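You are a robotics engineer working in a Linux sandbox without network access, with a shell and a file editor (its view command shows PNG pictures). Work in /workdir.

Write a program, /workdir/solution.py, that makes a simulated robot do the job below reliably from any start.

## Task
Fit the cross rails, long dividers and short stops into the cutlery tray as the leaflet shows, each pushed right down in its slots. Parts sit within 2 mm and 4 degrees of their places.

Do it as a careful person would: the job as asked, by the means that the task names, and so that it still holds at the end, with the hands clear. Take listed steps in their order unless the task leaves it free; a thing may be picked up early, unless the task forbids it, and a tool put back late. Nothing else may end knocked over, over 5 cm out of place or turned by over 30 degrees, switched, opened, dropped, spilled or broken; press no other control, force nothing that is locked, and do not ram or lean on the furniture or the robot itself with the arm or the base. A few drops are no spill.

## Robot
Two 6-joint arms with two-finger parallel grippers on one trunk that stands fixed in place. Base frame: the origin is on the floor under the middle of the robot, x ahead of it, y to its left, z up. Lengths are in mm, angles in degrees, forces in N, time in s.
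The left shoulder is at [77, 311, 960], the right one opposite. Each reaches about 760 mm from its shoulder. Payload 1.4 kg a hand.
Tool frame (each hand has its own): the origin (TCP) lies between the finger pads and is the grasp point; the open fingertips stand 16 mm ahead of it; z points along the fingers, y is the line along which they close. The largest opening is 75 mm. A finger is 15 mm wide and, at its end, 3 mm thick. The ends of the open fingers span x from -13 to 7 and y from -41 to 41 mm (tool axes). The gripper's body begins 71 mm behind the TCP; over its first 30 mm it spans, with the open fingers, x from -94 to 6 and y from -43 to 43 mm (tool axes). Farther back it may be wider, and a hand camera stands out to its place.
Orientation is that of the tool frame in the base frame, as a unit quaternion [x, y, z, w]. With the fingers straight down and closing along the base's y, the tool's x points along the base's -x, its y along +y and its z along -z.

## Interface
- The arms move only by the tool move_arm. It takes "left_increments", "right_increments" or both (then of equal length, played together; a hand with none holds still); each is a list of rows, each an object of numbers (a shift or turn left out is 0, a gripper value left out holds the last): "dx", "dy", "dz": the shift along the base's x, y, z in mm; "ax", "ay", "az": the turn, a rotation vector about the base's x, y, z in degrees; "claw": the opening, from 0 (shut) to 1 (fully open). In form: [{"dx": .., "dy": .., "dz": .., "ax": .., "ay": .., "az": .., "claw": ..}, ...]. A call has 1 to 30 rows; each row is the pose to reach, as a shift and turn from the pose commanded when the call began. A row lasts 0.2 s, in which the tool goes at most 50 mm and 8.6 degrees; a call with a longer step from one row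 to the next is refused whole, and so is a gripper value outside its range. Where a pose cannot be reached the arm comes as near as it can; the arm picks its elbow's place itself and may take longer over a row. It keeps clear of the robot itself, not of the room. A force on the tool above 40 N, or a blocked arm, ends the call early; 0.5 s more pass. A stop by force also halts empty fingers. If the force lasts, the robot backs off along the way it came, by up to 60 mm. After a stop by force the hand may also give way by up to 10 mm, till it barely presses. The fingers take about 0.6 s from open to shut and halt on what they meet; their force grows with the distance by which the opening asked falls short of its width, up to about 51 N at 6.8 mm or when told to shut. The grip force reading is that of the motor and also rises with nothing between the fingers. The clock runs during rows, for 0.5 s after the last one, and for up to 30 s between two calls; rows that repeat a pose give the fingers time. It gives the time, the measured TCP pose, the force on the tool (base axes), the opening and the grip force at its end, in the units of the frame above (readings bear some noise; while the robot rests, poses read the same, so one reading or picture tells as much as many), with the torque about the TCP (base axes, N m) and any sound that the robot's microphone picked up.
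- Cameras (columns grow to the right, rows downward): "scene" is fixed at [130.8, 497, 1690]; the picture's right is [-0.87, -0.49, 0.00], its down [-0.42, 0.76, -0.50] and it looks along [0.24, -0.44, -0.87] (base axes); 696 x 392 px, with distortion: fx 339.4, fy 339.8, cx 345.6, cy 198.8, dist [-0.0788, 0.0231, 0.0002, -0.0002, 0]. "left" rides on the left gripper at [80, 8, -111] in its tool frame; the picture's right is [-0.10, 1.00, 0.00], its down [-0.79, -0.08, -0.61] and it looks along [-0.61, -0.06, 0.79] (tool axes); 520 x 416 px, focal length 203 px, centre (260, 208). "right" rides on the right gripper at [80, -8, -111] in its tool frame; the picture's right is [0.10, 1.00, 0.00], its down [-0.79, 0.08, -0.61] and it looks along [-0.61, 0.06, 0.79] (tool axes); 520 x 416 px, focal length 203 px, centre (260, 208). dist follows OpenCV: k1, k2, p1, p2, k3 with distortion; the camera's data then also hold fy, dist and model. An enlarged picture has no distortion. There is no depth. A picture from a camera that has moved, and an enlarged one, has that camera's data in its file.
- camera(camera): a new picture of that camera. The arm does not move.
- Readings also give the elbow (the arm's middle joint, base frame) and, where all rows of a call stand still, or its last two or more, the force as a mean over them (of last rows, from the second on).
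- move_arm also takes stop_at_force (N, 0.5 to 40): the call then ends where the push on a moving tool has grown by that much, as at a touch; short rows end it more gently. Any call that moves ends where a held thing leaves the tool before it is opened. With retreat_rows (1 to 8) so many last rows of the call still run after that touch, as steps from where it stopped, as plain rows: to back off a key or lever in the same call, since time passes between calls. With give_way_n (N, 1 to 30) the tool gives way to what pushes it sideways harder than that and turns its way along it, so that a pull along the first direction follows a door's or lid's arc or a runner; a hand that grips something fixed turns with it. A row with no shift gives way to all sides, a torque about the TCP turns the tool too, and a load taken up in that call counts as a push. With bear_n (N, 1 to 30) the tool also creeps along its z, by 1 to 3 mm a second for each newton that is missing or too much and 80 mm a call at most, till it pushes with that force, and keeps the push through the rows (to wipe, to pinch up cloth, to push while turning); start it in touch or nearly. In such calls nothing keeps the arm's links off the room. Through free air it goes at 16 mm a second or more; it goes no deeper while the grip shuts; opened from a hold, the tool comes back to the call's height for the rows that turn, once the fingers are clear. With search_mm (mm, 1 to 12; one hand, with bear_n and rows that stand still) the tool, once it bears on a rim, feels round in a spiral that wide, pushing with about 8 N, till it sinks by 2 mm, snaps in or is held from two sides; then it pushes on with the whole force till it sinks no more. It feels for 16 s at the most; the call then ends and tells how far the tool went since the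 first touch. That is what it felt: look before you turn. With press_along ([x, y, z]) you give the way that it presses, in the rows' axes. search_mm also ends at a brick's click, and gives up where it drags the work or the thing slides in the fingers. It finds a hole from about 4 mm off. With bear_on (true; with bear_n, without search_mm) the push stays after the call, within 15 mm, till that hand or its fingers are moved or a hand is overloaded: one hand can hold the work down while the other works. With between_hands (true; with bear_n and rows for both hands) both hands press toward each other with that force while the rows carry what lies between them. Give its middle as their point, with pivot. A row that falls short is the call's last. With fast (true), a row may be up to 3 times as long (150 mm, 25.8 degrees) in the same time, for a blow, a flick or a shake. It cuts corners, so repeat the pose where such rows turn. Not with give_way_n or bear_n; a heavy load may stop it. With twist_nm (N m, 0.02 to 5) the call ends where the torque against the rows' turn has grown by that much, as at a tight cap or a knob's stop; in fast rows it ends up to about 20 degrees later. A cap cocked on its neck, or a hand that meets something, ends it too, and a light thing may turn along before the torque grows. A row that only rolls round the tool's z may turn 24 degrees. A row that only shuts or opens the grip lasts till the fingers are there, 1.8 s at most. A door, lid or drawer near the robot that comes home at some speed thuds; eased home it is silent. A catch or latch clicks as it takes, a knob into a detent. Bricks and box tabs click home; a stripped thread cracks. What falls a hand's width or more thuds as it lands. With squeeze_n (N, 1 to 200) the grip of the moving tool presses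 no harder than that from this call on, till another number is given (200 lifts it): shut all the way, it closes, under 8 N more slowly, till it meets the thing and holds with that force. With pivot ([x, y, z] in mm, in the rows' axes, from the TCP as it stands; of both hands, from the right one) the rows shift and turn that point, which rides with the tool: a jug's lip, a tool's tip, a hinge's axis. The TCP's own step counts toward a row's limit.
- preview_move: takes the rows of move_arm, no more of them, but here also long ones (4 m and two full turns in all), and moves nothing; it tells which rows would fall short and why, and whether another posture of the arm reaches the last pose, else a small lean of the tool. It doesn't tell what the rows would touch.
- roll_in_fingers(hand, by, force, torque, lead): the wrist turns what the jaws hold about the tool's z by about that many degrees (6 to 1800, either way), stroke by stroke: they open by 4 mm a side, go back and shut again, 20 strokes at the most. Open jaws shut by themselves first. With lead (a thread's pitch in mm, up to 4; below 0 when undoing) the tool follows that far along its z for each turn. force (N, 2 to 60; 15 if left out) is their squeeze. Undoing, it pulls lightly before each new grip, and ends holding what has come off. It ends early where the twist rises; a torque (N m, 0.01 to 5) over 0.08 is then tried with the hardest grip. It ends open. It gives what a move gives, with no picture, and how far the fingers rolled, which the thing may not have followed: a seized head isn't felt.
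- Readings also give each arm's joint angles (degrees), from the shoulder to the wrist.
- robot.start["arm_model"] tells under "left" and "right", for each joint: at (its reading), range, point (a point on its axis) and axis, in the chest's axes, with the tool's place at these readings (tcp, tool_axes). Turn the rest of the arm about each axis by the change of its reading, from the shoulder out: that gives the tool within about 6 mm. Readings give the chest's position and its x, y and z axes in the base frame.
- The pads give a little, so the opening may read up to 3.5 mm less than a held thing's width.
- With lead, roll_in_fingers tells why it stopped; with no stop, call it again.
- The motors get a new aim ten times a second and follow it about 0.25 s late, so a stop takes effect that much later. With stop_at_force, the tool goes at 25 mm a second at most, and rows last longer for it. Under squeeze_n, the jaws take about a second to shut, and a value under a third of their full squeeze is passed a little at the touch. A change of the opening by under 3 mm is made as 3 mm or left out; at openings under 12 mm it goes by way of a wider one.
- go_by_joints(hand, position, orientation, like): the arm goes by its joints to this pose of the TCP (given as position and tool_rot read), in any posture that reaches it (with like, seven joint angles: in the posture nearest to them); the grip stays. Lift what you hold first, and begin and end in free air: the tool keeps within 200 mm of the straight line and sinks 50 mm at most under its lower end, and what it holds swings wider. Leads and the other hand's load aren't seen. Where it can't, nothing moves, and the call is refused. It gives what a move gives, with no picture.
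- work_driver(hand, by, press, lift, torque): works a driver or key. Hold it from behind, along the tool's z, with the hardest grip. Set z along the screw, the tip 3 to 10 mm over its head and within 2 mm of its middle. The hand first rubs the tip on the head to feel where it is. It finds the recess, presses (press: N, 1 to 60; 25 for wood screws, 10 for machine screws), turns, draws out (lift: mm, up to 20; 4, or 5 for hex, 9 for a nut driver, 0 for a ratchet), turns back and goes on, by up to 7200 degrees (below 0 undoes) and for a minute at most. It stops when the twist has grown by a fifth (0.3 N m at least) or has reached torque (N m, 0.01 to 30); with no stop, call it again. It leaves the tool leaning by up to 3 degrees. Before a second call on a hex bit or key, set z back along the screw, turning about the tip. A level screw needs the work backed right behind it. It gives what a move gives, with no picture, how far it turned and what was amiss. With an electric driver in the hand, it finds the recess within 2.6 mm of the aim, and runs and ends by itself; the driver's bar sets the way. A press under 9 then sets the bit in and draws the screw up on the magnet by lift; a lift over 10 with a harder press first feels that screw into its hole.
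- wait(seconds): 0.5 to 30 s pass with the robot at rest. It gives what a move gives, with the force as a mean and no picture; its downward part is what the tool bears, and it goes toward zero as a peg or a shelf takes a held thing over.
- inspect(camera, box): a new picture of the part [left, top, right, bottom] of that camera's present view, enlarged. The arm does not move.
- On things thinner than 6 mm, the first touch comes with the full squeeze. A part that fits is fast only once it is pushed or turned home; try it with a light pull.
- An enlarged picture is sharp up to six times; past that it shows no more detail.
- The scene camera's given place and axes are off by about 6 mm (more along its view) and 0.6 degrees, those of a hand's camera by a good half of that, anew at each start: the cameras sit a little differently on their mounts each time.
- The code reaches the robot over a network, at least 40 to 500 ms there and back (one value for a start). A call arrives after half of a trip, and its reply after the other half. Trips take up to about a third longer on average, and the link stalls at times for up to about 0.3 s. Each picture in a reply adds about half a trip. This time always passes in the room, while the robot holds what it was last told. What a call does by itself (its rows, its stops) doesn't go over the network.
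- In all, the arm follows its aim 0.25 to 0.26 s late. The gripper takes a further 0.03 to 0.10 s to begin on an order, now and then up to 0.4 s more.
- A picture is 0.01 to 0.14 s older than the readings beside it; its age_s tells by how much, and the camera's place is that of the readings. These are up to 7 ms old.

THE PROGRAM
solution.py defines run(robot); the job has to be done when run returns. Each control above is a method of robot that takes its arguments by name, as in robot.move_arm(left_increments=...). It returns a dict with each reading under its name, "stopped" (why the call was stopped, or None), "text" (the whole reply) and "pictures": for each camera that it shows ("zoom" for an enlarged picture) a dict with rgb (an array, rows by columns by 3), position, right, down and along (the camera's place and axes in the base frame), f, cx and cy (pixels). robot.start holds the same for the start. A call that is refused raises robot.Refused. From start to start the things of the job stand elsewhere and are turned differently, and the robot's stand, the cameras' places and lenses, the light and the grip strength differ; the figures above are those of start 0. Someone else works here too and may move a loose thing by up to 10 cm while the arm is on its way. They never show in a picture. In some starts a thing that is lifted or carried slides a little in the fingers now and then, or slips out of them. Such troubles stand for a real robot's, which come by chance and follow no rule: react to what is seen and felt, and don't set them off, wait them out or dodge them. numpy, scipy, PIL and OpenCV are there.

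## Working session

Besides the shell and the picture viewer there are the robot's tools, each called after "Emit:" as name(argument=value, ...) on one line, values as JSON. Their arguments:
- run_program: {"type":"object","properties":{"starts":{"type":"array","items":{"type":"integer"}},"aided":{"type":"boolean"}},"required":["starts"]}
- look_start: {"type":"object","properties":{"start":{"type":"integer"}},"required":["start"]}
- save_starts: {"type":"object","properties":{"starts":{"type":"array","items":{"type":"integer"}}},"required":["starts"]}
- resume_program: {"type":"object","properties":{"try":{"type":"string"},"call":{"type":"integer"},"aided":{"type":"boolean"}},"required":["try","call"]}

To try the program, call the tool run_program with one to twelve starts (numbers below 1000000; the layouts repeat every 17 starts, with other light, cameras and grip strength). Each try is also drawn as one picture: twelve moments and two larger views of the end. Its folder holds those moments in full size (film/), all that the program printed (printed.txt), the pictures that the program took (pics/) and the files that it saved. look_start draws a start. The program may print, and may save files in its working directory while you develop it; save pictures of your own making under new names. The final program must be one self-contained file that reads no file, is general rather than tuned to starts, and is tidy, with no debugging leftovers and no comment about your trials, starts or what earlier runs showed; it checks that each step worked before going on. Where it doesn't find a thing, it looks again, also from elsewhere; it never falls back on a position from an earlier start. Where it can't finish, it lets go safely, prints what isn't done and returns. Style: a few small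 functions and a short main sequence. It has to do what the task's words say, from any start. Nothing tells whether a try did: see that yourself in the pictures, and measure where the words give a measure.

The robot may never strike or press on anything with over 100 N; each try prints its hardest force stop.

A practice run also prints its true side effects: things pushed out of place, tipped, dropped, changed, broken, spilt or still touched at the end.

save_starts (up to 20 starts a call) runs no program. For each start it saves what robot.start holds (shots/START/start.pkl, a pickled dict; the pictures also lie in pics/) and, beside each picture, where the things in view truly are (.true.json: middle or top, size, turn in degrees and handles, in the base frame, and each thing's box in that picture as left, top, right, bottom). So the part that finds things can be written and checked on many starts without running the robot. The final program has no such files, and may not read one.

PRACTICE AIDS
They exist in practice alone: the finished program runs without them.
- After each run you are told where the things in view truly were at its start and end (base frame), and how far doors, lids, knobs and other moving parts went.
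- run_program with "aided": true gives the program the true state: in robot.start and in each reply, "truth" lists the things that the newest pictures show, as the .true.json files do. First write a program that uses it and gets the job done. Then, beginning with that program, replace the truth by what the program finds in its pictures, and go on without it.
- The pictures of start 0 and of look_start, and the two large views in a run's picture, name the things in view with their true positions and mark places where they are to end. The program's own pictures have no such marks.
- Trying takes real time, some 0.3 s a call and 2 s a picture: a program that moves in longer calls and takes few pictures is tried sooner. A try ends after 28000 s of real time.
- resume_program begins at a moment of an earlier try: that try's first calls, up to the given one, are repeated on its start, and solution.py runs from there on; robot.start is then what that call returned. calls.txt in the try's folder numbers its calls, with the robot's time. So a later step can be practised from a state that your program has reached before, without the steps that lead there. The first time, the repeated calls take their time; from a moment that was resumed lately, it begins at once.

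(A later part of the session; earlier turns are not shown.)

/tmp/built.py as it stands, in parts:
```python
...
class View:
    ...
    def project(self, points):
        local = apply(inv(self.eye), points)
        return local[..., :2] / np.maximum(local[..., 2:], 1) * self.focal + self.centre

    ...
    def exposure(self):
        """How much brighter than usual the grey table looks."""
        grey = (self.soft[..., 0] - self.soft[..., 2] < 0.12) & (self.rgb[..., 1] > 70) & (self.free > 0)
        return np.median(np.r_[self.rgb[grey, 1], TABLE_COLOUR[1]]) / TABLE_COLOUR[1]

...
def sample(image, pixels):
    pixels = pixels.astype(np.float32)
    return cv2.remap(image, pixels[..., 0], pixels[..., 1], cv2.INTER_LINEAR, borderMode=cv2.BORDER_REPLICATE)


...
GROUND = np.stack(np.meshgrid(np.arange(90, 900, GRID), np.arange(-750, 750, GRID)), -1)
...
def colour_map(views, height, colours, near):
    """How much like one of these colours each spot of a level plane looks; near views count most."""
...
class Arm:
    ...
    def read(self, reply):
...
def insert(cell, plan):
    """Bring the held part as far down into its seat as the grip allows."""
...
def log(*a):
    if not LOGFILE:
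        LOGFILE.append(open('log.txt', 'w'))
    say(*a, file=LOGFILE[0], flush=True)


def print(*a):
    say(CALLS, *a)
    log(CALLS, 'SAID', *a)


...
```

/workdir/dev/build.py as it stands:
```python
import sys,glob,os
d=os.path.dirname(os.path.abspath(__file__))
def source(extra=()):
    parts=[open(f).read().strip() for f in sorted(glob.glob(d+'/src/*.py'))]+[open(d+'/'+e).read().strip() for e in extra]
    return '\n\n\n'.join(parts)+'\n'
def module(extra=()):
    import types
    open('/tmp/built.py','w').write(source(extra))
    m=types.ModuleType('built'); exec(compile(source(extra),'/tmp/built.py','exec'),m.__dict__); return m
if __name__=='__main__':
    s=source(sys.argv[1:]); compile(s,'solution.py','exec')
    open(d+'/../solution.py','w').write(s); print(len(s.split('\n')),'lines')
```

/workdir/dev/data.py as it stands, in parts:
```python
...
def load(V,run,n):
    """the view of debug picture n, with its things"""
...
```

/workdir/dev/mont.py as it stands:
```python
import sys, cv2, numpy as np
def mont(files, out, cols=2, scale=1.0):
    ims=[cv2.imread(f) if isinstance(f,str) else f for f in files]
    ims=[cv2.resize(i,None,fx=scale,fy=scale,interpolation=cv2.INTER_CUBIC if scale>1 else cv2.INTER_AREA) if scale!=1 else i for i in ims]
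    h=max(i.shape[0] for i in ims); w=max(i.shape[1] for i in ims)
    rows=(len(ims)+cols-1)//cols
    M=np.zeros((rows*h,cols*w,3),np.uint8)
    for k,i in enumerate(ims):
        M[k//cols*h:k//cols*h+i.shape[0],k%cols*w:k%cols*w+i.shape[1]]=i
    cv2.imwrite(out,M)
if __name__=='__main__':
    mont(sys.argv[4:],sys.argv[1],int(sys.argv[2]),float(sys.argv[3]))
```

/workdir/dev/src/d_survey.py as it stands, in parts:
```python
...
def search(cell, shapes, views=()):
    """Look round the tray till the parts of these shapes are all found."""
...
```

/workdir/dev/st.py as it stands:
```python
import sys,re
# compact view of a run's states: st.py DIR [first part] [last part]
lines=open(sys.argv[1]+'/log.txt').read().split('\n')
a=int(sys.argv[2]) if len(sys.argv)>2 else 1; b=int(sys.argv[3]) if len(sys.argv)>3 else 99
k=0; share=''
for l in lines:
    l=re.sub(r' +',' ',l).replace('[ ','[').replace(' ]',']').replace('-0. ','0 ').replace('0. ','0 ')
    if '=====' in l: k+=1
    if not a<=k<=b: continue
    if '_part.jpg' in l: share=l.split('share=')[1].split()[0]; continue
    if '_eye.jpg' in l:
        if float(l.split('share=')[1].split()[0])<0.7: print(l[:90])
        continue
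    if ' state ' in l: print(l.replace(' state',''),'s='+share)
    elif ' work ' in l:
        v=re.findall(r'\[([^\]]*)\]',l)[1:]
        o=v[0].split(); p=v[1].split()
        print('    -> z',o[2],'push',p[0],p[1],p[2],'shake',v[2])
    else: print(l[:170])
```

```bash
cd /workdir/dev; python3 st.py ../runs/019_start3 1 | grep -v peak | cut -c1-170 | head -70
```

```text
[26] ===== name=cross rail arm=right cost=0.0 seat=[-90 0.] width=10.0 lean=0.0
[37] shut miss=[0 0.1 -0.9 -0.1 -0.1 -0.] w=9.0
[40] NOTE stopped in row 8 (right hand): the held thing left the tool; the commanded pose is now the measured one ['stopped in row 8 (right hand): the held thing left the
[40] post tool=[365.3 64.1 938.9] heading=-60.0 joints=[33.2 3.7 118.7 16.2 73.6 -20.1] cost=3.59 options=31
[41] SAID Trying again: a cross rail slipped out of the fingers.
[48] found name=cross rail share=0.45 views=1 at=[406.6 -142. 742.4 0 0 -3.9] err=[1.6 -2.9 -10.6 0 0 0.7]
[48] found name=cross rail share=0.39 views=1 at=[306. -123. 744. 0 0 -16.6] err=[-100.2 8.1 -9. 0 0 -12.1]
[48] found name=cross rail share=0.28 views=1 at=[516. -159. 744. 0 0 -14.6] err=[89.5 -2.2 -1. 0 0 -12.1]
[48] found name=cross rail share=0.34 views=1 at=[297. -150 744. 0 0 10.5] err=[-107.1 -19.5 -9. 0 0 15.]
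[48] found name=cross rail share=0.21 views=1 at=[525. -132. 744. 0 0 10.5] err=[97.3 -13.8 -1. 0 0 13.]
[48] found name=cross rail share=0.32 views=1 at=[465. -159. 744. 0 0 -14.6] err=[38.6 -4.4 -1. 0 0 -12.1]
[52] found name=cross rail share=0.49 views=2 at=[405.2 -140.7 746.7 0 0 -5.7] err=[0.1 -1.7 -6.3 0 0 -1.2]
[52] found name=cross rail share=0.26 views=2 at=[297. -144. 744. 0 0 6.6] err=[-107.5 -13.5 -9. 0 0 11.1]
[52] found name=cross rail share=0.37 views=1 at=[507. -138. 744. 0 0 8.6] err=[79.6 18.4 -1. 0 0 11.1]
[52] found name=cross rail share=0.18 views=2 at=[285. -117. 744. 0 0 -18.5] err=[-121.6 12.5 -9. 0 0 -14.]
[52] found name=cross rail share=0.33 views=1 at=[513. -165. 744. 0 0 -18.5] err=[86.8 -8.3 -1. 0 0 -16.]
[56] found name=cross rail share=0.69 views=3 at=[406.1 -136.3 743.6 0 0 -4.2] err=[0.6 2.7 -9.4 0 0 0.3]
[56] ===== name=cross rail arm=right cost=3.6 seat=[-90 0.] width=10.0 lean=0.0
[65] shut miss=[-0.3 -0.4 -0.3 0.1 -0.1 -0.3] w=9.0
[68] post tool=[268.4 260.6 1023.5] heading=-60.0 joints=[-5.4 -28.6 121.8 64.3 51.8 -57.1] cost=11.27 options=32
[71] x=-1.22 y=[-1. -4.6] h=[61.1 65.3] F=[-0.8 -1.3 -0.6] slip=[1.4 0.2 10.6 0.1 -0.6 -0.1] err=[-0.4 0.3 -0.8 1.] s=0.81
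[75] x=2.05 y=[-0.3 -0.] h=[54.2 55.] F=[-0.6 -2.2 -1.1] slip=[1.4 0.3 10.8 0.1 -0.7 -0.1] err=[0 -0.1 -0.4 0.] s=0.81
    -> z 50 push 0 0 -3. shake 0 0 0
[79] x=1.43 y=[0.4 0.2] h=[48.1 48.6] F=[2.8 1.6 0.4] slip=[1.4 0.2 10.6 0.1 -0.8 0.] err=[-0.6 0.3 -0.7 0.] s=0.83
    -> z 50 push 0 0 -4. shake 0 1. 0.
[82] x=-0.75 y=[0.1 0.1] h=[42.8 41.] F=[1.4 -0.5 0.] slip=[1.9 -0.1 10.3 0 -0.8 -0.1] err=[-0.7 0.1 -1.1 3.] s=0.52
    -> z 15.9 push 0 0 -3 shake 0 0 0
[85] x=0.92 y=[-0.2 0.5] h=[-1.6 34.] F=[0.9 1.2 1.2] slip=[2.9 -0.1 13.3 -0.1 -11. -0.2] err=[-1. 0.1 -2. 10.] s=0.64
    -> z 0 push 0 0 -3 shake 0 0 0
[88] x=-1.5 y=[-0.1 -0.1] h=[8.8 21.6] F=[-1.6 -1.9 4.5] slip=[4.1 -0.2 9.3 0 -14.5 0.] err=[-2.2 -0.1 2.1 7.] s=0.61
    -> z 15.2 push 0 0 -4 shake 1.4 1.4 140.
[92] x=-2.37 y=[-0.5 0.3] h=[14.8 12.9] F=[-0.1 -0.6 2.5] slip=[3.9 -0.3 9.2 0 -14.5 -0.2] err=[-2.3 -0.1 0.9 7.] s=0.43
    -> z 13.9 push 0 0 -4 shake 1.8 1.8 180.
[95] x=-1.98 y=[-0.6 -0.4] h=[14.7 13.3] F=[-0.4 -0.9 4.3] slip=[3.6 -0.5 9. 0.1 -14.5 -0.2] err=[-1.9 -0.4 1. 7.] s=0.49
    -> z 14. push 0 0 -4 shake 2.2 2.2 220.
[98] x=-2.06 y=[-0.7 -0.2] h=[15.2 12.5] F=[-1. -0.8 3.3] slip=[3.6 -0.5 8.9 0.1 -14.5 -0.1] err=[-1.9 -0.4 0.8 7.] s=0.45
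    -> z 13.8 push 0 0 -4 shake 2.6 2.6 260.
[101] x=-1.99 y=[-0.7 -0.4] h=[15.2 12.6] F=[-1.9 -2.1 3.8] slip=[3.7 -0.5 8.8 0.1 -14.5 -0.1] err=[-1.9 -0.4 0.9 7.] s=0.49
[103] d121_eye.jpg share=0.22 moved=[0 0 0 0 0 -0.]
[104] seek share=0.51 moved=[2.1 -0.6 0.4 0.4 0.3 -0.3]
[104] d122_eye.jpg share=0.22 moved=[0 0 0 0 0 -0.]
[105] x=-1.71 y=[-2.5 -0.7] h=[15.9 15.9] F=[2.8 2.5 -4.3] slip=[3.9 0.3 8.3 0 -14.5 0.1] err=[-2.2 0.9 -31.2 10.] s=0.73
[106] NOTE stopped in row 11 (right hand): the held thing left the tool; the commanded pose is now the measured one ['stopped in row 11 (right hand): the held thing left 
[108] SAID Trying again: a cross rail slipped out of the fingers.
[114] d125_eye.jpg share=0.23 moved=[0 0 0 0 0 -0.]
[116] d126_eye.jpg share=0.58 moved=[-12.8 -6.3 3.6 -2.3 2.2 0.7]
[120] d128_eye.jpg share=0.64 moved=[-17.2 -6.3 6. -2. 1.9 1.1]
[120] found name=cross rail share=0.22 views=2 at=[366. -165. 744. 0 0 -3.] err=[-33. -1.5 -9. 0 0 -1.5]
[122] d131_eye.jpg share=0.54 moved=[1.1 -5.2 -5.7 -0.8 -0.2 1.4]
[124] d132_eye.jpg share=0.6 moved=[-13.4 -4.5 2.3 -2.3 2. 1.4]
[126] d133_eye.jpg share=0.57 moved=[-0.6 -5.3 1.1 -0.9 0 1.5]
[128] d134_eye.jpg share=0.58 moved=[-18.6 -8.5 4. -3.1 2.5 0.1]
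[132] d136_eye.jpg share=0.6 moved=[-7.6 -7. 2.7 -2.4 1.5 0.4]
[132] found name=cross rail share=0.32 views=4 at=[342. -168. 744. 0 0 -3.] err=[-56.9 -5.2 -9. 0 0 -1.5]
[132] ===== name=cross rail arm=right cost=1.25 seat=[-90 0.] width=10.0 lean=10.0
[135] d139_eye.jpg share=0.34 moved=[0 0 0 0 0 -0.]
[140] SAID Trying again: the hand does not get to a cross rail.
[146] d142_eye.jpg share=0.55 moved=[-13.3 -12.7 6.8 -1.7 -0.4 1.]
[148] d143_eye.jpg share=0.59 moved=[-3.4 -5.8 -1.3 -2.6 2.6 0.1]
[148] found name=cross rail share=0.67 views=1 at=[403.9 -138.8 746.8 -0.1 0.1 -3.4] err=[-16.9 -0.4 1.8 -0.1 0.1 -3.8]
[152] d146_eye.jpg share=0.44 moved=[-12.9 -7.1 5. -1.4 0.3 -2.5]
[152] found name=cross rail share=0.14 views=2 at=[381. -168. 744. 0 0 -3.] err=[-18. -2.8 -9. 0 0 -2.5]
[156] d150_eye.jpg share=0.61 moved=[-13.3 -3.7 2. -2.4 2. 1.2]
[156] found name=cross rail share=0.32 views=3 at=[399. -168. 744. 0 0 -1.1] err=[0 -2.6 -9. 0 0 -0.6]
[156] found name=cross rail share=0.14 views=1 at=[273. -153. 744. 0 0 -12.7] err=[-126.3 8. -9. 0 0 -11.1]
[158] d154_eye.jpg share=0.6 moved=[-1.3 -5. 1.3 -1. -0.5 1.8]
[160] d155_eye.jpg share=0.5 moved=[-7.3 3.8 -5.7 -1.6 2. 1.2]
[160] found name=cross rail share=0.31 views=4 at=[399. -168. 744. 0 0 0.8] err=[0 -2.6 -9. 0 0 1.4]
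[164] d159_eye.jpg share=0.61 moved=[-7.2 -6.2 2.1 -2.5 1.5 0.4]
[164] found name=cross rail share=0.31 views=5 at=[399. -168. 744. 0 0 0.8] err=[0 -2.6 -9. 0 0 1.4]
```

```bash
cd /workdir/runs/019_start3; sed -n 36,44p calls.txt | cut -c1-300; grep NOTE log.txt | cut -c1-400; ls | grep -E "d0(4|5|6)" | tr '\n' ' '; grep -E "^\[(4[0-9]|5[0-9]|6[0-5])\] d" log.txt | cut -c1-60 | head -60 | tr '\n' ';'
```

```text
36 85.2 s move_arm
37 86.8 s move_arm
38 88.3 s move_arm
39 89.9 s move_arm
40 92.0 s move_arm
41 97.5 s move_arm
42 98.3 s move_arm
43 100.0 s move_arm
44 102.0 s move_arm
[40] NOTE stopped in row 8 (right hand): the held thing left the tool; the commanded pose is now the measured one ['stopped in row 8 (right hand): the held thing left the tool; the commanded pose is now the measured one']
[106] NOTE stopped in row 11 (right hand): the held thing left the tool; the commanded pose is now the measured one ['stopped in row 11 (right hand): the held thing left the tool; the commanded pose is now the measured one']
d040_part.jpg d041_eye.jpg d042_part.jpg d043_part.jpg d044_eye.jpg d045_eye.jpg d046_part.jpg d047_part.jpg d048_part.jpg d049_part.jpg d050_part.jpg d051_part.jpg d052_eye.jpg d053_eye.jpg d054_part.jpg d055_part.jpg d056_part.jpg d057_part.jpg d058_part.jpg d059_part.jpg d060_part.jpg d061_part.jpg d062_eye.jpg d063_eye.jpg d064_part.jpg d065_part.jpg d066_eye.jpg d067_part.jpg d068_part.jpg d069_eye.jpg [46] d044_eye.jpg share=0.9 moved=[ 1.8  1.1  1.8 -0.   0.2 ;[48] d045_eye.jpg share=0.95 moved=[ 0.1 -2.1  0.5 -0.1  0. ;[48] d046_part.jpg share=0.45 moved=[-1.3 -1.1 -1.6  0.   0.;[48] d047_part.jpg share=0.39 moved=[0. 0. 0. 0. 0. 0.];[48] d048_part.jpg share=0.28 moved=[-0.  0.  0.  0.  0. -0.;[48] d049_part.jpg share=0.34 moved=[ 0.  0.  0.  0.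  0. -0.;[48] d050_part.jpg share=0.21 moved=[ 0.  0.  0.  0.  0. -0.;[48] d051_part.jpg share=0.32 moved=[ 0.  0.  0.  0.  0. -0.;[50] d052_eye.jpg share=0.94 moved=[ 1.1  1.   0.7  0.2 -0.1;[52] d053_eye.jpg share=0.94 moved=[ 0.8 -1.7 -0.6 -0.3 -0.1;[52] d054_part.jpg share=0.49 moved=[ 3.2  0.6  2.7 -0.   0.;[52] d055_part.jpg share=0.49 moved=[ 3.2  0.6  2.7 -0.   0.;[52] d056_part.jpg share=0.26 moved=[ 0.  0.  0.  0.  0. -0.;[52] d057_part.jpg share=0.26 moved=[ 0.  0.  0.  0.  0. -0.;[52] d058_part.jpg share=0.37 moved=[ 0.  0.  0.  0.  0. -0.;[52] d059_part.jpg share=0.18 moved=[ 0. -0.  0.  0.  0. -0.;[52] d060_part.jpg share=0.18 moved=[ 0. -0.  0.  0.  0. -0.;[52] d061_part.jpg share=0.33 moved=[ 0.  0.  0.  0.  0. -0.;[54] d062_eye.jpg share=0.91 moved=[ 0.3 -0.3  0.4  0.1  0. ;[56] d063_eye.jpg share=0.97 moved=[ 0.9 -0.7  0.5 -0.1 -0. ;[56] d064_part.jpg share=0.69 moved=[-2.2  4.6 -0.4 -0.  -0.;[56] d065_part.jpg share=0.69 moved=[-2.2  4.6 -0.4 -0.  -0.;[59] d066_eye.jpg share=0.86 moved=[ 0.3  0.3  1.4 -0.2 -0.2;[59] d067_part.jpg share=0.9 moved=[-1.6 -1.3  1.6  0.1 -0. ;[61] d068_part.jpg share=0.95 moved=[ 0.  -0.5  0.1  0.1  0.;
```

View /workdir/runs/019_start3/film.png

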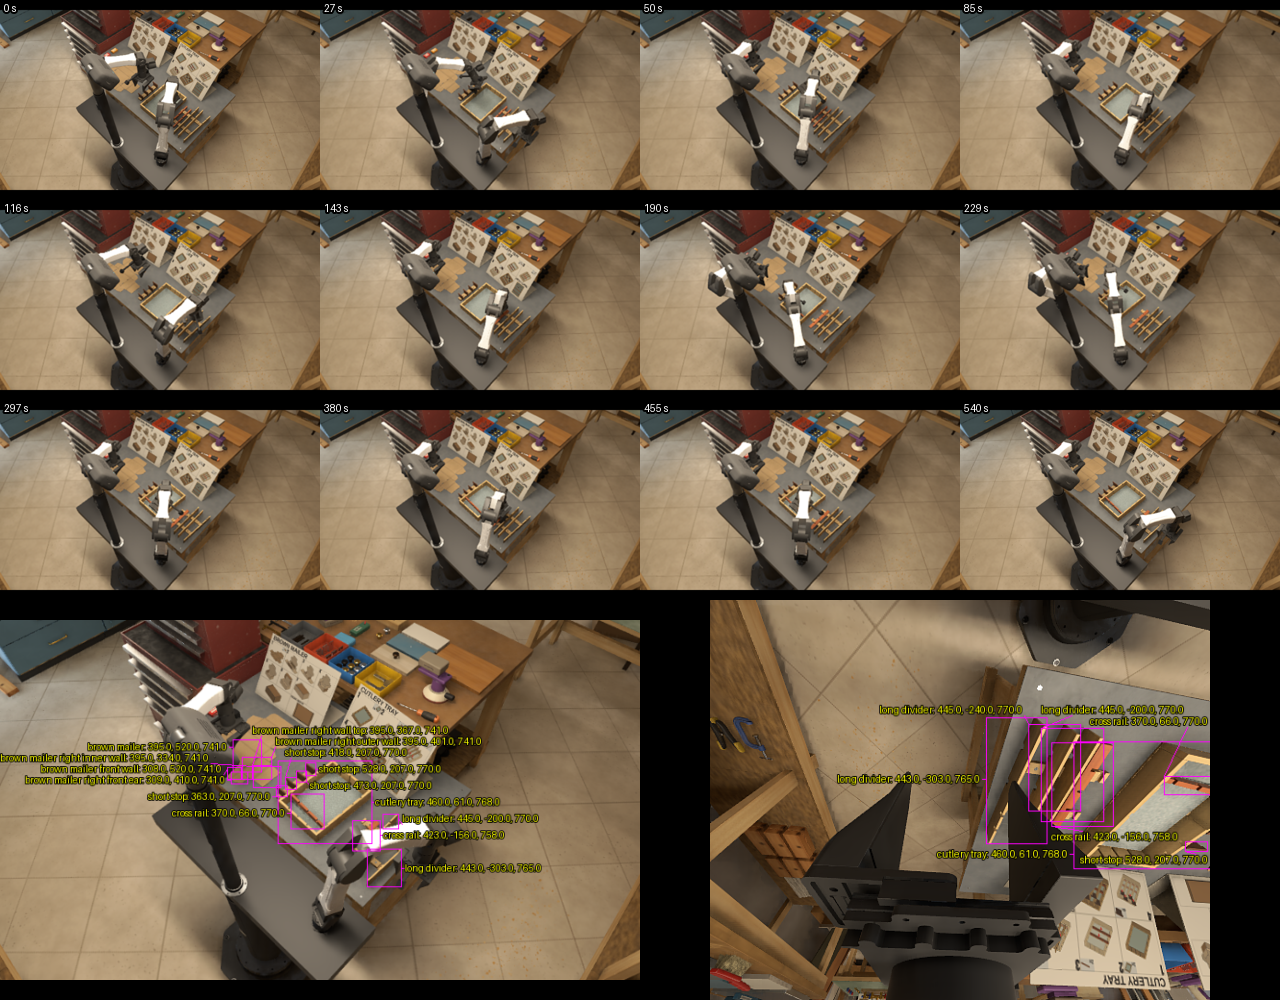

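```bash
cd /workdir/dev; python3 st.py ../runs/019_start17 6 | grep -v peak | grep -v found | grep -v ' post ' | grep -v -- '->' | cut -c1-150 | head -75
```

```text
[278] ===== name=short stop arm=left cost=13.83 seat=[95. 77.2] width=56.0 lean=40.0
[284] SAID Trying again: a short stop is not under the hand.
[291] ===== name=short stop arm=left cost=13.86 seat=[95. 77.2] width=56.0 lean=40.0
[300] shut miss=[0.5 -0.5 -0.6 0.1 0.3 -0.3] w=55.2
[306] x=2.02 y=[16.1 15.7] h=[73.7 73.2] F=[-1.2 1. 0.1] slip=[-0.6 -0.1 -1.4 0.1 0.4 -0.] err=[0.9 -0.6 0.4 2.] s=0.76
[310] x=0.14 y=[14.8 14.8] h=[55.7 55.8] F=[0 0 -0.3] slip=[-0.6 -0.1 -1.2 0.1 0.5 -0.1] err=[0.7 0.2 0.8 2.] s=0.66
[314] x=0.65 y=[22.4 22.2] h=[38.2 38.6] F=[-1.1 1.2 0.1] slip=[-0.6 -0.2 -1.2 0.1 0.5 -0.1] err=[0 0 0.4 0.] s=0.53
[317] x=0.42 y=[19.6 19.2] h=[16.6 16.9] F=[-0.1 -0.4 0.8] slip=[-0.6 -0.2 -1.4 0 0.6 -0.] err=[-0.1 -0.7 0.7 1.] s=0.55
[322] x=-0.64 y=[-0.3 -0.3] h=[16.5 16.5] F=[-5.7 1. -0.2] slip=[-0.5 -0.1 -1.3 0 0.6 -0.] err=[0.2 0 0.5 2.] s=0.49
[326] x=0.18 y=[-0.5 -0.6] h=[10.3 10.5] F=[-0.7 -1.5 3.5] slip=[-0.5 0 -1.3 0 0.6 -0.] err=[0 -0.2 0.4 2.] s=0.4
[329] x=0.61 y=[-0.7 -1.] h=[6.3 6.7] F=[-0.2 -1. 0.9] slip=[0.3 -0.2 -1. 0 0.6 -0.] err=[0.4 0.4 -0.5 2.] s=0.65
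[334] x=0.24 y=[0 0.] h=[0.4 0.] home=0.73 err=[0.3 1.4 -0.8 1.] s=0.73
[345] x=0.32 y=[0 -0.] h=[0.6 0.2] home=0.71 err=[0.4 1.4 -0.6 1.] s=0.71
[345] ===== name=short stop arm=left cost=10.96 seat=[50 25.8] width=56.0 lean=35.0
[358] shut miss=[-2.9 0.2 -2.1 -0.3 -0.3 0.1] w=55.2
[364] x=3.28 y=[10.7 10.7] h=[71.2 70.5] F=[0.7 -0.2 -0.8] slip=[-3.3 -0.1 -2. 0.1 0.5 -0.] err=[0 -0.2 0.9 1.] s=0.81
[371] x=0.73 y=[16.3 16.3] h=[54.3 54.4] F=[-1.9 0.4 -0.4] slip=[-3.4 -0.2 -1.8 0.1 0.7 -0.] err=[0 0.7 0.4 1.] s=0.77
[375] x=0.8 y=[21.1 21.2] h=[42.6 42.8] F=[0 0 0.] slip=[-3.4 -0.2 -1.8 0.1 0.7 -0.] err=[-0.1 0.2 0.7 0.] s=0.73
[376] NOTE stopped in row 6 (left hand): the held thing left the tool; the commanded pose is now the measured one ['stopped in row 6 (left hand): the 
[376] SAID Trying again: a short stop slipped out of the fingers.
[399] ===== name=short stop arm=left cost=11.0 seat=[50 25.8] width=56.0 lean=40.0
[408] shut miss=[0.1 -0.2 0.3 0.1 0.2 0.3] w=55.2
[414] x=1.64 y=[16.4 16.8] h=[75. 74.3] F=[-0.4 0.7 -0.9] slip=[0.5 -0.2 -1.4 0.1 0.5 -0.1] err=[0.3 0 0.7 2.] s=0.83
[421] x=0.35 y=[16.6 16.3] h=[53.4 53.4] F=[4.1 -2. -0.8] slip=[0.5 -0.3 -1.3 0.2 0.4 -0.1] err=[-0.3 0.9 0.4 1.] s=0.53
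[425] x=1.28 y=[21.5 21.1] h=[40.7 41.3] F=[0 0.5 -0.7] slip=[0.5 -0.1 -1.5 0.1 0.4 -0.] err=[0.3 0.1 1. 0.] s=0.5
[428] x=1.36 y=[19.6 19.5] h=[17.7 18.3] F=[-0.4 0 0.3] slip=[0.5 0 -1.5 0 0.4 -0.] err=[2.3 -7.5 6. 0.] s=0.31
[432] x=-0.26 y=[1. 1.] h=[16.8 17.4] F=[-1.1 1.4 -0.1] slip=[0.5 0 -1.5 0 0.4 0.] err=[0.1 0.3 1.1 1.] s=0.3
[436] x=0.3 y=[0.4 0.3] h=[5.5 5.7] F=[0 -0.2 0.] slip=[0.5 0 -1.5 0 0.4 -0.] err=[0.8 -0.4 0.6 1.] s=0.27
[441] x=-0.06 y=[0 -0.] h=[-0.3 -0.1] home=0.48 err=[1.5 0.4 -1.2 1.] s=0.48
[452] x=-0.11 y=[-0.1 -0.1] h=[-0.1 0.2] home=0.43 err=[0.4 0.3 -0.9 1.] s=0.43
[460] x=-0.02 y=[-0.1 -0.1] h=[0 0.2] home=0.45 err=[1.5 -0.7 -0.9 0.] s=0.45
[468] x=-0.08 y=[-0.1 -0.1] h=[-0.1 0.3] home=0.46 err=[1.4 -0.7 -0.9 0.] s=0.46
[468] SAID A short stop went into its slots, but the cameras do not confirm that it stayed there.
[488] ===== name=short stop arm=left cost=20.73 seat=[95. -25.8] width=56.0 lean=45.0
[497] shut miss=[0.4 -0.7 0.1 0.1 0.2 0.1] w=55.2
[503] x=4.03 y=[10.4 11.] h=[77.1 76.6] F=[1.5 -1.1 -0.1] slip=[0.8 -0.2 -0.7 0.1 0.2 -0.1] err=[0 -0.5 0.8 2.] s=0.78
[507] x=0.88 y=[14. 14.3] h=[54.4 54.2] F=[0.2 0.1 0.4] slip=[0.8 -0.2 -0.6 0.1 0.3 -0.2] err=[0.6 -1.2 0.3 2.] s=0.73
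[511] x=0.98 y=[23.1 22.9] h=[38. 38.8] F=[-1.1 0.8 0.2] slip=[0.9 -0.1 -0.8 0.1 0.3 -0.1] err=[0.1 -1. 0.4 0.] s=0.75
[514] d467_eye.jpg share=0.69 moved=[-0.1 -0.7 0.4 -0.1 -0.2 -0.5]
[514] x=-0.56 y=[21.5 21.] h=[16.3 16.7] F=[-0.1 -0.3 0.4] slip=[1.3 -0.3 -0.8 0.1 0.3 -0.1] err=[-0.2 -0.5 0.5 0.] s=0.71
[518] x=-0.3 y=[0.7 0.9] h=[16.7 17.] F=[-1.9 0.8 0.3] slip=[1.3 -0.3 -1. 0.1 0.5 -0.1] err=[0.5 0.3 -0.1 1.] s=0.65
[521] d474_eye.jpg share=0.69 moved=[1.7 -0.6 0.3 0.1 0.2 0.1]
[522] x=1.02 y=[0.7 0.8] h=[6.7 7.1] F=[-0.9 1.1 0.5] slip=[1.7 -0.3 -0.9 0.1 0.5 -0.1] err=[-0.3 -0.9 -0.1 1.] s=0.57
[527] x=0.26 y=[0 -0.] h=[0.3 -0.2] home=0.78 err=[-0.6 -1.4 0.1 0.] s=0.78
[535] x=0.21 y=[0 -0.1] h=[0 -0.] home=0.71 err=[-0.8 0.6 -1. 0.] s=0.71
[565] tray held w=9.9 miss=[0.6 -0.8 1.3 -0.1 0 -0.1]
[573] tray slid tray=[528.3 36.9 740 0 0 1.9]
[573] SAID Stopped: no way is left to fit a short stop.
[575] SAID Not fitted: 1 short stop
```

```bash
cd /workdir/dev; python3 st.py ../runs/019_start9 1 2 | grep -v peak | grep -v found | cut -c1-150 | head -75
```

```text
[36] ===== name=cross rail arm=right cost=0.0 seat=[-90 0.] width=10.0 lean=0.0
[46] shut miss=[1.8 -0.5 2.5 0 0.6 -0.] w=9.0
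[49] post tool=[275.8 84. 1023.7] heading=-90.0 joints=[25. -4.3 104.7 59.6 48.5 -56.2] cost=13.0 options=11
[52] x=-2.75 y=[1. -2.2] h=[73. 71.4] F=[-0.1 -1. 0.5] slip=[1.6 -0.3 1.8 0 0.5 -0.1] err=[0.3 -0.7 -0.8 1.] s=0.67
[56] x=0.68 y=[0.1 0.8] h=[54.9 55.] F=[-0.8 0.1 0.8] slip=[1.4 -0.3 2.1 0 0.5 -0.2] err=[-0.3 -0.6 -1.1 0.] s=0.67
    -> z 50 push 0 0 -3. shake 0 0 0
[60] x=1.58 y=[0.2 1.3] h=[48.1 48.7] F=[-0.6 -0.1 1.3] slip=[1.4 -0.2 2.1 0 0.5 -0.2] err=[0.5 -0.3 -0.6 0.] s=0.73
    -> z 50 push 0 0 -4. shake 0 1. 0.
[63] x=1.38 y=[0.3 1.3] h=[47.8 48.5] F=[0.4 0.1 0.8] slip=[1.4 -0.3 2.1 0 0.5 -0.2] err=[0.3 -0.2 -0.9 1.] s=0.71
    -> z 50 push 0 0 -4. shake 0 1.3 0.
[66] x=1.29 y=[0.3 1.3] h=[47.9 48.4] F=[-0.5 -0.5 0.4] slip=[1.4 -0.3 2.1 0 0.5 -0.2] err=[0.3 -0.2 -0.9 0.] s=0.7
    -> z 50 push 0 0 -4. shake 0 1.6 0.
[69] x=1.18 y=[0.6 1.3] h=[48. 48.3] F=[0.7 -0.9 2.2] slip=[1.5 -0.1 2. 0 0.5 -0.2] err=[0.2 -0.1 -0.8 1.] s=0.74
    -> z 50 push 0 0 -4. shake 0 1.9 0.
[72] x=0.98 y=[0.8 0.7] h=[48.2 48.1] F=[0.3 -1.8 2.7] slip=[1.5 0.1 2. 0 0.4 -0.1] err=[0 -0.3 -0.8 1.] s=0.67
    -> z 50 push 0 0 -4. shake 0 2.2 0.
[75] x=0.78 y=[-0.8 0.] h=[48. 47.8] F=[0.8 -1. 0.7] slip=[1.5 0.1 1.9 -0.1 0.3 -0.1] err=[-0.2 -0.3 -1.1 1.] s=0.65
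    -> z 50 push 0 0 -4. shake 0 2.5 0.
[79] x=0.27 y=[-0.5 0.6] h=[63.6 62.7] F=[0.1 -0.2 -0.4] slip=[1.6 -0.2 1.6 0 0 -0.1] err=[0.3 0.1 -0.8 1.] s=0.69
[83] x=0.34 y=[0.3 0.1] h=[55. 53.9] F=[-0.4 -0.2 -0.4] slip=[1.6 -0.3 1.8 0 0 -0.1] err=[0.4 0.2 -0.5 1.] s=0.66
[87] x=0.86 y=[0 -0.3] h=[54.6 54.1] F=[-0.4 -0.2 -0.8] slip=[1.6 -0.3 1.8 0 -0.1 -0.1] err=[-0.1 -0.1 -0.7 1.] s=0.69
    -> z 50 push 0 0 -3. shake 0 0 0
[91] x=2.71 y=[0.3 0.5] h=[48.7 49.2] F=[-0.1 -0.9 2.3] slip=[1.6 -0.3 1.7 0 -0.1 -0.1] err=[0.7 -0.6 -1. 0.] s=0.71
    -> z 50 push 0 0 -4. shake 0 1. 0.
[94] x=2.28 y=[0.4 2.3] h=[48.1 49.4] F=[0.8 0.1 1.2] slip=[1.6 -0.2 1.8 0 -0.1 -0.1] err=[0.2 -0.7 -0.3 0.] s=0.72
    -> z 50 push 0 0 -4. shake 0 1.3 0.
[97] x=2.03 y=[0.2 2.] h=[48. 49.1] F=[-0.4 -0.9 1.4] slip=[1.6 -0.2 1.7 0 -0.1 -0.1] err=[0 0.1 -0.4 0.] s=0.77
    -> z 50 push 0 0 -4. shake 0 1.6 0.
[100] x=1.94 y=[0.3 1.8] h=[47.9 48.3] F=[1.6 -1. 2.2] slip=[1.6 0.1 1.7 0 -0.1 -0.1] err=[-0.1 0 -0.9 1.] s=0.58
    -> z 50 push 0 0 -4. shake 0 1.9 0.
[103] x=1.71 y=[-0.4 1.] h=[48.1 48.2] F=[0.3 -0.1 0.7] slip=[1.6 -0.2 1.6 0 -0.2 -0.2] err=[-0.3 0.3 -0.9 1.] s=0.68
    -> z 50 push 0 0 -4. shake 0 2.2 0.
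[106] x=1.52 y=[-0.4 1.3] h=[48. 47.8] F=[2.8 -0.9 1.5] slip=[1.7 -0.2 1.5 0 -0.2 -0.2] err=[0.5 -0.6 -1.1 1.] s=0.67
    -> z 50 push 0 0 -4. shake 0 2.5 0.
[110] x=1.14 y=[1.2 1.3] h=[62.2 62.6] F=[0.5 -0.4 -1.1] slip=[1.8 -0.1 1.5 0 -0.7 -0.1] err=[0.1 0.2 -0.6 0.] s=0.64
[114] x=1.91 y=[0 0.3] h=[54.9 55.6] F=[0 -0.1 0.9] slip=[1.7 -0.3 1.8 0 -0.7 -0.1] err=[0.9 0.1 -0.7 0.] s=0.68
    -> z 50 push 0 0 -3. shake 0 0 0
[118] x=1.88 y=[0.6 1.4] h=[48.3 48.9] F=[0.4 -0.3 0.5] slip=[1.7 -0.4 1.8 0 -0.7 -0.1] err=[0.8 0 -0.4 0.] s=0.73
    -> z 50 push 0 0 -4. shake 0 1. 0.
[121] x=1.79 y=[0.3 1.5] h=[48. 48.7] F=[1.3 -0.3 3.7] slip=[1.7 -0.4 1.8 0 -0.8 -0.2] err=[0.8 -0.1 -0.7 0.] s=0.72
    -> z 50 push 0 0 -4. shake 0 1.3 0.
[124] x=1.61 y=[0.2 1.2] h=[48. 48.6] F=[0.7 -0.2 1.] slip=[1.7 -0.4 1.8 0 -0.8 -0.2] err=[0.6 -0.3 -0.7 1.] s=0.72
    -> z 50 push 0 0 -4. shake 0 1.6 0.
[127] x=1.55 y=[0.1 1.2] h=[47.9 48.5] F=[0.9 -0.9 0.9] slip=[1.7 -0.5 1.8 0 -0.9 -0.2] err=[0.5 -0.4 -0.8 0.] s=0.71
    -> z 50 push 0 0 -4. shake 0 1.9 0.
[130] x=1.03 y=[0 0.8] h=[47.9 48.] F=[-0.2 -1.1 1.1] slip=[1.8 -0.5 1.8 0 -0.9 -0.2] err=[0 -0.6 -1.1 1.] s=0.77
    -> z 50 push 0 0 -4. shake 0 2.2 0.
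[133] x=0.9 y=[0.4 -0.4] h=[47.9 47.9] F=[1.6 -1.1 2.2] slip=[1.8 -0.2 1.7 0 -1. -0.1] err=[-0.1 0 -1.1 1.] s=0.75
    -> z 50 push 0 0 -4. shake 0 2.5 0.
[135] SAID Trying again: a cross rail does not go into its slots.
    -> z 0 push 0 0 -3 shake 0 1 0
[153] ===== name=cross rail arm=right cost=1.8 seat=[-90 0.] width=10.0 lean=0.0
[160] shut miss=[-1.8 -0.3 -0.6 0.3 -0.2 -0.] w=9.0
[163] post tool=[276.5 90 1023.5] heading=-90.0 joints=[24.2 -4.6 105.8 59. 48.1 -56.7] cost=13.21 options=12
[166] x=3.49 y=[-1. -2.9] h=[73.4 70.5] F=[0.1 0.1 -0.6] slip=[-1.4 0 -1.7 0 -0.1 -0.] err=[0.6 0 -0.1 1.] s=0.55
[170] x=1.33 y=[-0.2 0.7] h=[55.8 54.7] F=[0.6 1.5 1.3] slip=[-1.5 -0.2 -1.5 0 0.1 -0.1] err=[-0.6 -0.7 0.2 1.] s=0.72
    -> z 50 push 0 0 -3. shake 0 0 0
[174] x=1.42 y=[-0.2 1.] h=[49.6 48.7] F=[-1.1 -0.5 0.4] slip=[-1.4 -0.2 -1.6 0 0.1 -0.2] err=[-0.5 -0.6 0.1 0.] s=0.77
    -> z 50 push 0 0 -4. shake 0 1. 0.
[177] x=0.68 y=[-0.5 0.7] h=[47.3 48.] F=[-0.1 -0.4 1.2] slip=[-1.4 -0.3 -1.4 0 0.2 -0.2] err=[-0.4 0.1 -0.3 1.] s=0.77
    -> z 47. push -1.5 0 -4. shake 0 1.3 269.1
[181] x=-0.39 y=[-0.4 -0.] h=[40.3 45.8] F=[0.5 1.1 -0.1] slip=[-1.4 -0.2 -1.5 0 0.2 -0.2] err=[0.3 -0.2 0 2.] s=0.76
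    -> z 17. push 0 0 -3 shake 0 0 0
[184] x=-0.38 y=[-0.6 0.9] h=[16. 17.7] F=[1.3 0.7 0.2] slip=[-1.4 -0.1 -1.5 0 0.2 -0.2] err=[-0.5 0.1 -0.1 1.] s=0.67
    -> z 0 push 0 0 -3 shake 0 0 0
[187] x=-0.16 y=[-0.2 -0.1] h=[1. 0.2] F=[-0.1 -0.3 3.] slip=[-1.4 -0.1 -1.4 0 0.2 -0.1] err=[-0.1 -0.2 -0.4 0.] s=0.68
    -> z 0 push 0 0 -8 shake 0 0 0
[193] x=0.04 y=[0.2 -0.1] h=[-0.3 -0.2] home=0.86 err=[0 0 -0.2 0.] s=0.86
```

```bash
cd /workdir/runs; cat > /tmp/slips.py <<'E'
import sys,re,numpy as np
for d in sys.argv[1:]:
    try: L=open(d+'/log.txt').read().split('\n')
    except: continue
    prev=None; k=0; out=[]
    for l in L:
        if '=====' in l: prev=None; k+=1; name=re.search(r'name=(\w+ \w+)',l); name=name.group(1)[-4:] if name else ''; n=0
        if ' shut ' in l:
            m=re.search(r'miss=\[([^\]]*)\]',l); prev=np.array(m.group(1).split(),float) if m else None
        m=re.search(r'slip=\[([^\]]*)\]',l)
        if m:
            v=np.array(m.group(1).split(),float); n+=1
            if prev is not None and (np.abs(v-prev)[[0,2]].max()>3 or abs(v[4]-prev[4])>3): out.append(f'{k}{name}#{n}:{np.round((v-prev)[[0,2,4]],0).astype(int).tolist()}')
            prev=v
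        if 'left the tool' in l: out.append(f'{k}{name}#{n}:DROP')
    print(d,k,' '.join(out))
E
python3 /tmp/slips.py 009_* 010_* 011_* 012_* 013_* 019_*
```

```text
013_start0 9 4#1:[4, -6, 0] 5#1:[4, -5, 0]
013_start13 9 3#1:[3, -5, 0]
013_start14 7 3#1:[0, 0, 5] 4#1:[2, -3, 0] 7#17:[5, -8, 9]
013_start16 9 3#1:[1, -3, 0] 4#1:[3, -4, 0] 5#1:[4, -3, 0]
013_start2 9 3#1:[1, -3, 0] 4#1:[3, -4, 0] 6#1:[-5, 4, -1]
013_start4 9 3#1:[2, -2, 4] 4#1:[3, -5, 0] 6#1:[-7, 7, 0] 7#10:[0, -2, 12] 9#1:[7, -10, -5]
013_start6 8 5#1:[4, -4, 1] 8#26:[0, 8, 2]
013_start7 9 2#1:[-1, 4, 0] 3#1:[1, -3, 0] 4#2:[4, -4, 0]
019_start14 9 4ider#1:[4, -5, 0] 5ider#1:[-3, 4, 0]
019_start17 10 1rail#1:[4, -6, 0] 3ider#1:[4, -1, 0] 3ider#6:[-6, 0, 10] 3ider#7:[1, 1, 12] 3ider#13:[3, 2, -4] 3ider#14:[0, 0, -6] 4ider#1:[4, -4, 1] 8stop#3:DROP
019_start3 5 1rail#0:DROP 2rail#1:[2, 11, 0] 2rail#5:[1, 3, -10] 2rail#6:[1, -4, -4] 2rail#11:DROP
019_start4 4 3ider#1:[6, -8, 0] 4ider#1:[4, -5, 0]
019_start6 9 4ider#1:[4, -3, 0]
019_start9 10 4ider#1:[2, -3, 0]
```

```bash
cd /workdir/runs/019_start4; grep -E "^\[(24|26|28|30|32|34|36|38|40|42)\] d.*eye" log.txt | cut -c1-60; grep -E "^\[26\] peak" log.txt | sed -n 9,16p; cd /workdir/dev; cat data.py /tmp/t8.py
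```

```text
[24] d019_eye.jpg share=0.88 moved=[-1.1  1.4 -0.1  0.3  0.1
[26] d020_eye.jpg share=0.88 moved=[-1.2  0.1 -0.5 -0.4  0.1
[28] d042_eye.jpg share=0.92 moved=[-0.6  1.4  1.9  0.3  0.1
[30] d043_eye.jpg share=0.95 moved=[ 0.1 -1.9 -0.8 -0.5 -0. 
[32] d046_eye.jpg share=0.92 moved=[-1.1 -0.2 -0.2  0.3 -0.1
[34] d047_eye.jpg share=0.96 moved=[-0.8 -0.2  0.3 -0.2  0.1
[36] d052_eye.jpg share=0.93 moved=[-1.4  0.4  2.7  0.3 -0.1
[38] d053_eye.jpg share=0.92 moved=[-1.3 -1.4  1.6 -0.5  0.1
[40] d060_eye.jpg share=0.94 moved=[-1.7 -2.3  2.8 -0.3  0.1
[42] d061_eye.jpg share=0.93 moved=[-0.8  0.7  0.6  0.1 -0.1
[26] peak score=0.43 at=[ 531.  -210.    -2.2]
[26] peak score=0.35 at=[ 531.  -252.    -2.2]
[26] peak score=0.15 at=[693.  -36.   88.4]
[26] peak score=0.13 at=[ 432.  -366.   -70.5]
[26] peak score=0.11 at=[ 732.  -216.     0.6]
[26] peak score=0.09 at=[ 732.  -258.     0.6]
[26] peak score=0.09 at=[261.   -3.  -55.2]
[26] peak score=0.09 at=[ 330.  -195.    -7.8]
import pickle,glob,json,re,numpy as np,cv2
def pics(run):
    return sorted(glob.glob(run+'/pics/*.png'))
def load(V,run,n):
    """the view of debug picture n, with its things"""
    D=load.cache.get(run) or load.cache.setdefault(run,pickle.load(open(run+'/dump.pkl','rb')))
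    d=D[n]
    calls=[int(l.split()[0]) for l in open(run+'/calls.txt') if l.split()[-1] in('camera','inspect')]
    f=pics(run)[calls.index(d['call'])+len(pics(run))-len(calls)]
    j=json.load(open(f[:-4]+'.json'))
    rgb=cv2.imread(f)[:,:,::-1]
    v=V.View(dict(rgb=rgb,f=j['f'],cx=j['cx'],cy=j['cy']),d['eye'])
    v.free=np.unpackbits(d['free'])[:v.free.size].reshape(v.free.shape).copy()
    S={s.name:s for s in (V.TRAY,V.RAIL,V.DIVIDER,V.STOP)}
    things=[V.Thing(S[n],p) for n,p in d['things']]
    return v,things,[things[i] for i in d['movers']]
load.cache={}
import sys; sys.path.insert(0,'/workdir/dev')
import build,data,pickle,numpy as np,cv2,json,glob,time,draw,os
os.chdir('/tmp/sim')
V=build.module(['dbg.py'])
np.set_printoptions(precision=1,suppress=True,linewidth=200)
SC=[]
V.debug=lambda tag,*a,**k: SC.append((tag,k))
class Rb: pass
for run in sys.argv[1:]:
    s=int(run.split('start')[1]); run='/workdir/runs/'+run
    r=Rb(); r.start=pickle.load(open(f'/workdir/shots/{s%17}/start.pkl','rb')); r.truth=None
    true=draw.start_things(V,s); tt=[t for t in true if t.shape is V.TRAY][0]
    ns=[int(os.path.basename(f)[1:4]) for f in sorted(glob.glob(run+'/d*_eye.jpg'))][:10]
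    views=[data.load(V,run,n)[0] for n in ns]
    cell=V.Cell(r); cell.tray=data.load(V,run,ns[-1])[1][0]
    def err(cell,part):
        mine=tt.pose@V.inv(cell.tray.pose)@part.pose
        return V.twist(V.inv(min([t for t in true if t.shape is part.shape],key=lambda t:np.linalg.norm(t.pose[:3,3]-mine[:3,3])).pose)@mine)[[0,1,2,5]]
    V.find_error=err
    print(run)
    for sh in V.SEATS:
        SC.clear(); V.find_parts(cell,views,sh)
        print('  ',sh.name[-4:],'LACKS' if cell.lacks(sh) else '',np.array([k['score']*10 for t,k in SC if t=='peak']),*['%.2f/%d%s'%(k['share'],k['views'],k['err'].round().astype(int)) for t,k in SC if t=='found' and not (sh is V.DIVIDER and abs(k['err'][3])>170)], 'flip',np.array([k['share']*10 for t,k in SC if t=='found' and (sh is V.DIVIDER and abs(k['err'][3])>170)]),flush=True)
```

```bash
cd /workdir/runs/019_start4; python3 ../../dev/mont.py /tmp/m.jpg 2 0.8 d019_eye.jpg d042_eye.jpg d052_eye.jpg d060_eye.jpg
```

```text
(no output)
```

View /tmp/m.jpg

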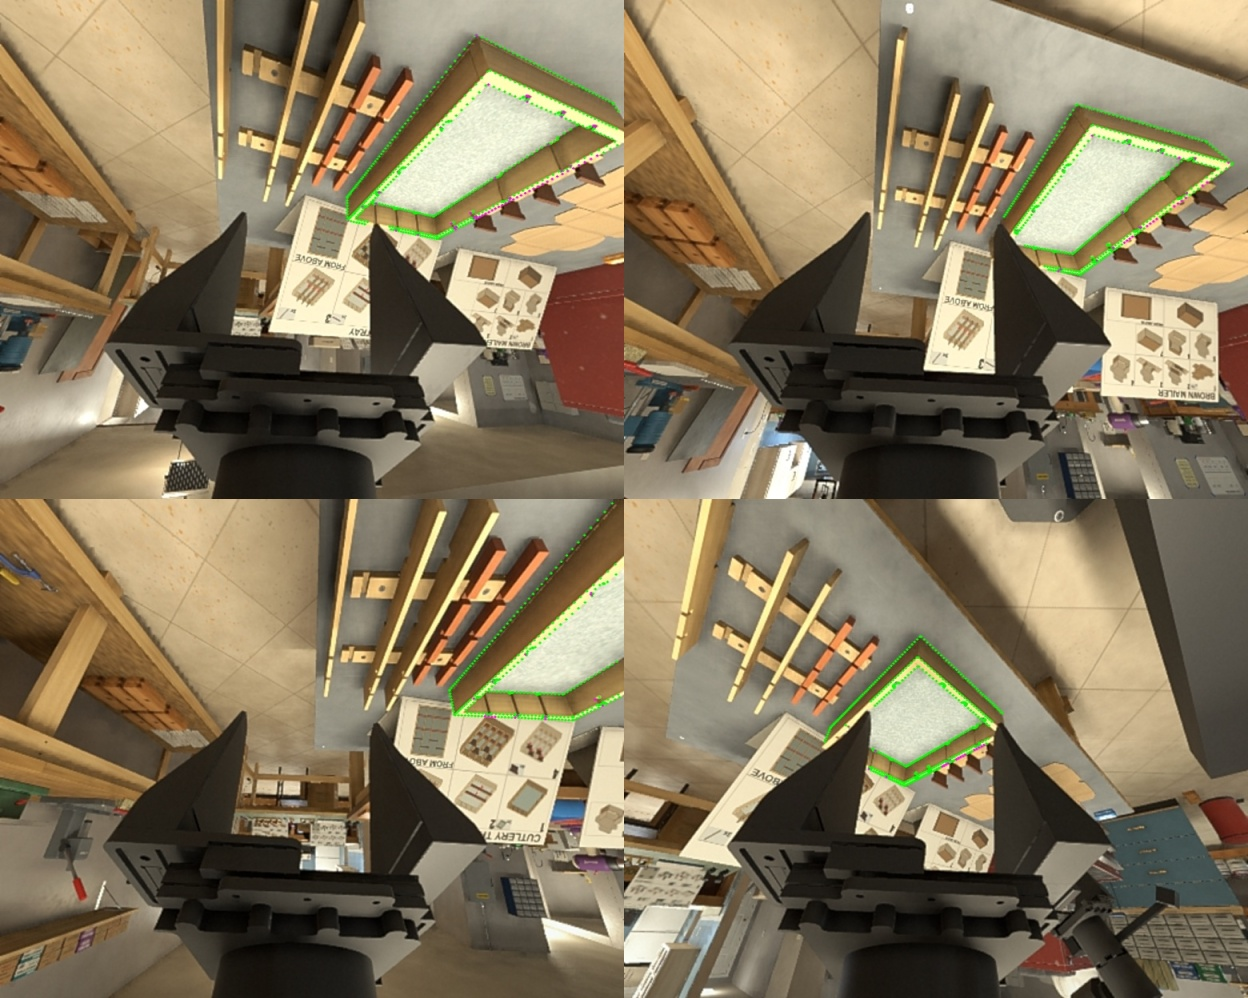

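```bash
cd /workdir/dev; cat > /tmp/t11.py <<'E'
import sys; sys.path.insert(0,'/workdir/dev')
import build,data,pickle,numpy as np,cv2,glob,os
os.chdir('/tmp/sim')
V=build.module(['dbg.py'])
run='/workdir/runs/019_start4'
ns=[int(os.path.basename(f)[1:4]) for f in sorted(glob.glob(run+'/d*_eye.jpg'))][:10]
views=[data.load(V,run,n)[0] for n in ns]
sh=V.DIVIDER
top, side = V.colour_map(views, 794, sh.colours[:1], 330), V.colour_map(views, 774, sh.colours, 330)
pts=np.dstack([V.GROUND,np.full(V.GROUND.shape[:2],792)])
v=views[8]
rect=V.sample(v.rgb,v.project(pts))[:,:,::-1]
g=lambda m: np.dstack([m*255]*3)
t1=V.colour_map([v], 792, sh.colours[:1], 330)
im=np.hstack([x[80:330,60:230] for x in (g(top),g(side),g(t1),rect)])
cv2.imwrite('/tmp/m.jpg',cv2.resize(im.astype(np.uint8),None,fx=2.2,fy=2.2))
print(v.exposure()); print(rect[135:148,130,::-1].round())
E
python3 /tmp/t11.py
```

```text
1.5528455
[[190. 166. 123.]
 [190. 165. 123.]
 [189. 164. 122.]
 [189. 167. 127.]
 [109. 100.  84.]
 [109. 106.  93.]
 [128. 110.  79.]
 [250. 205. 130.]
 [247. 201. 127.]
 [158. 122.  71.]
 [149. 118.  76.]
 [118. 109.  90.]
 [115. 111.  99.]]
```

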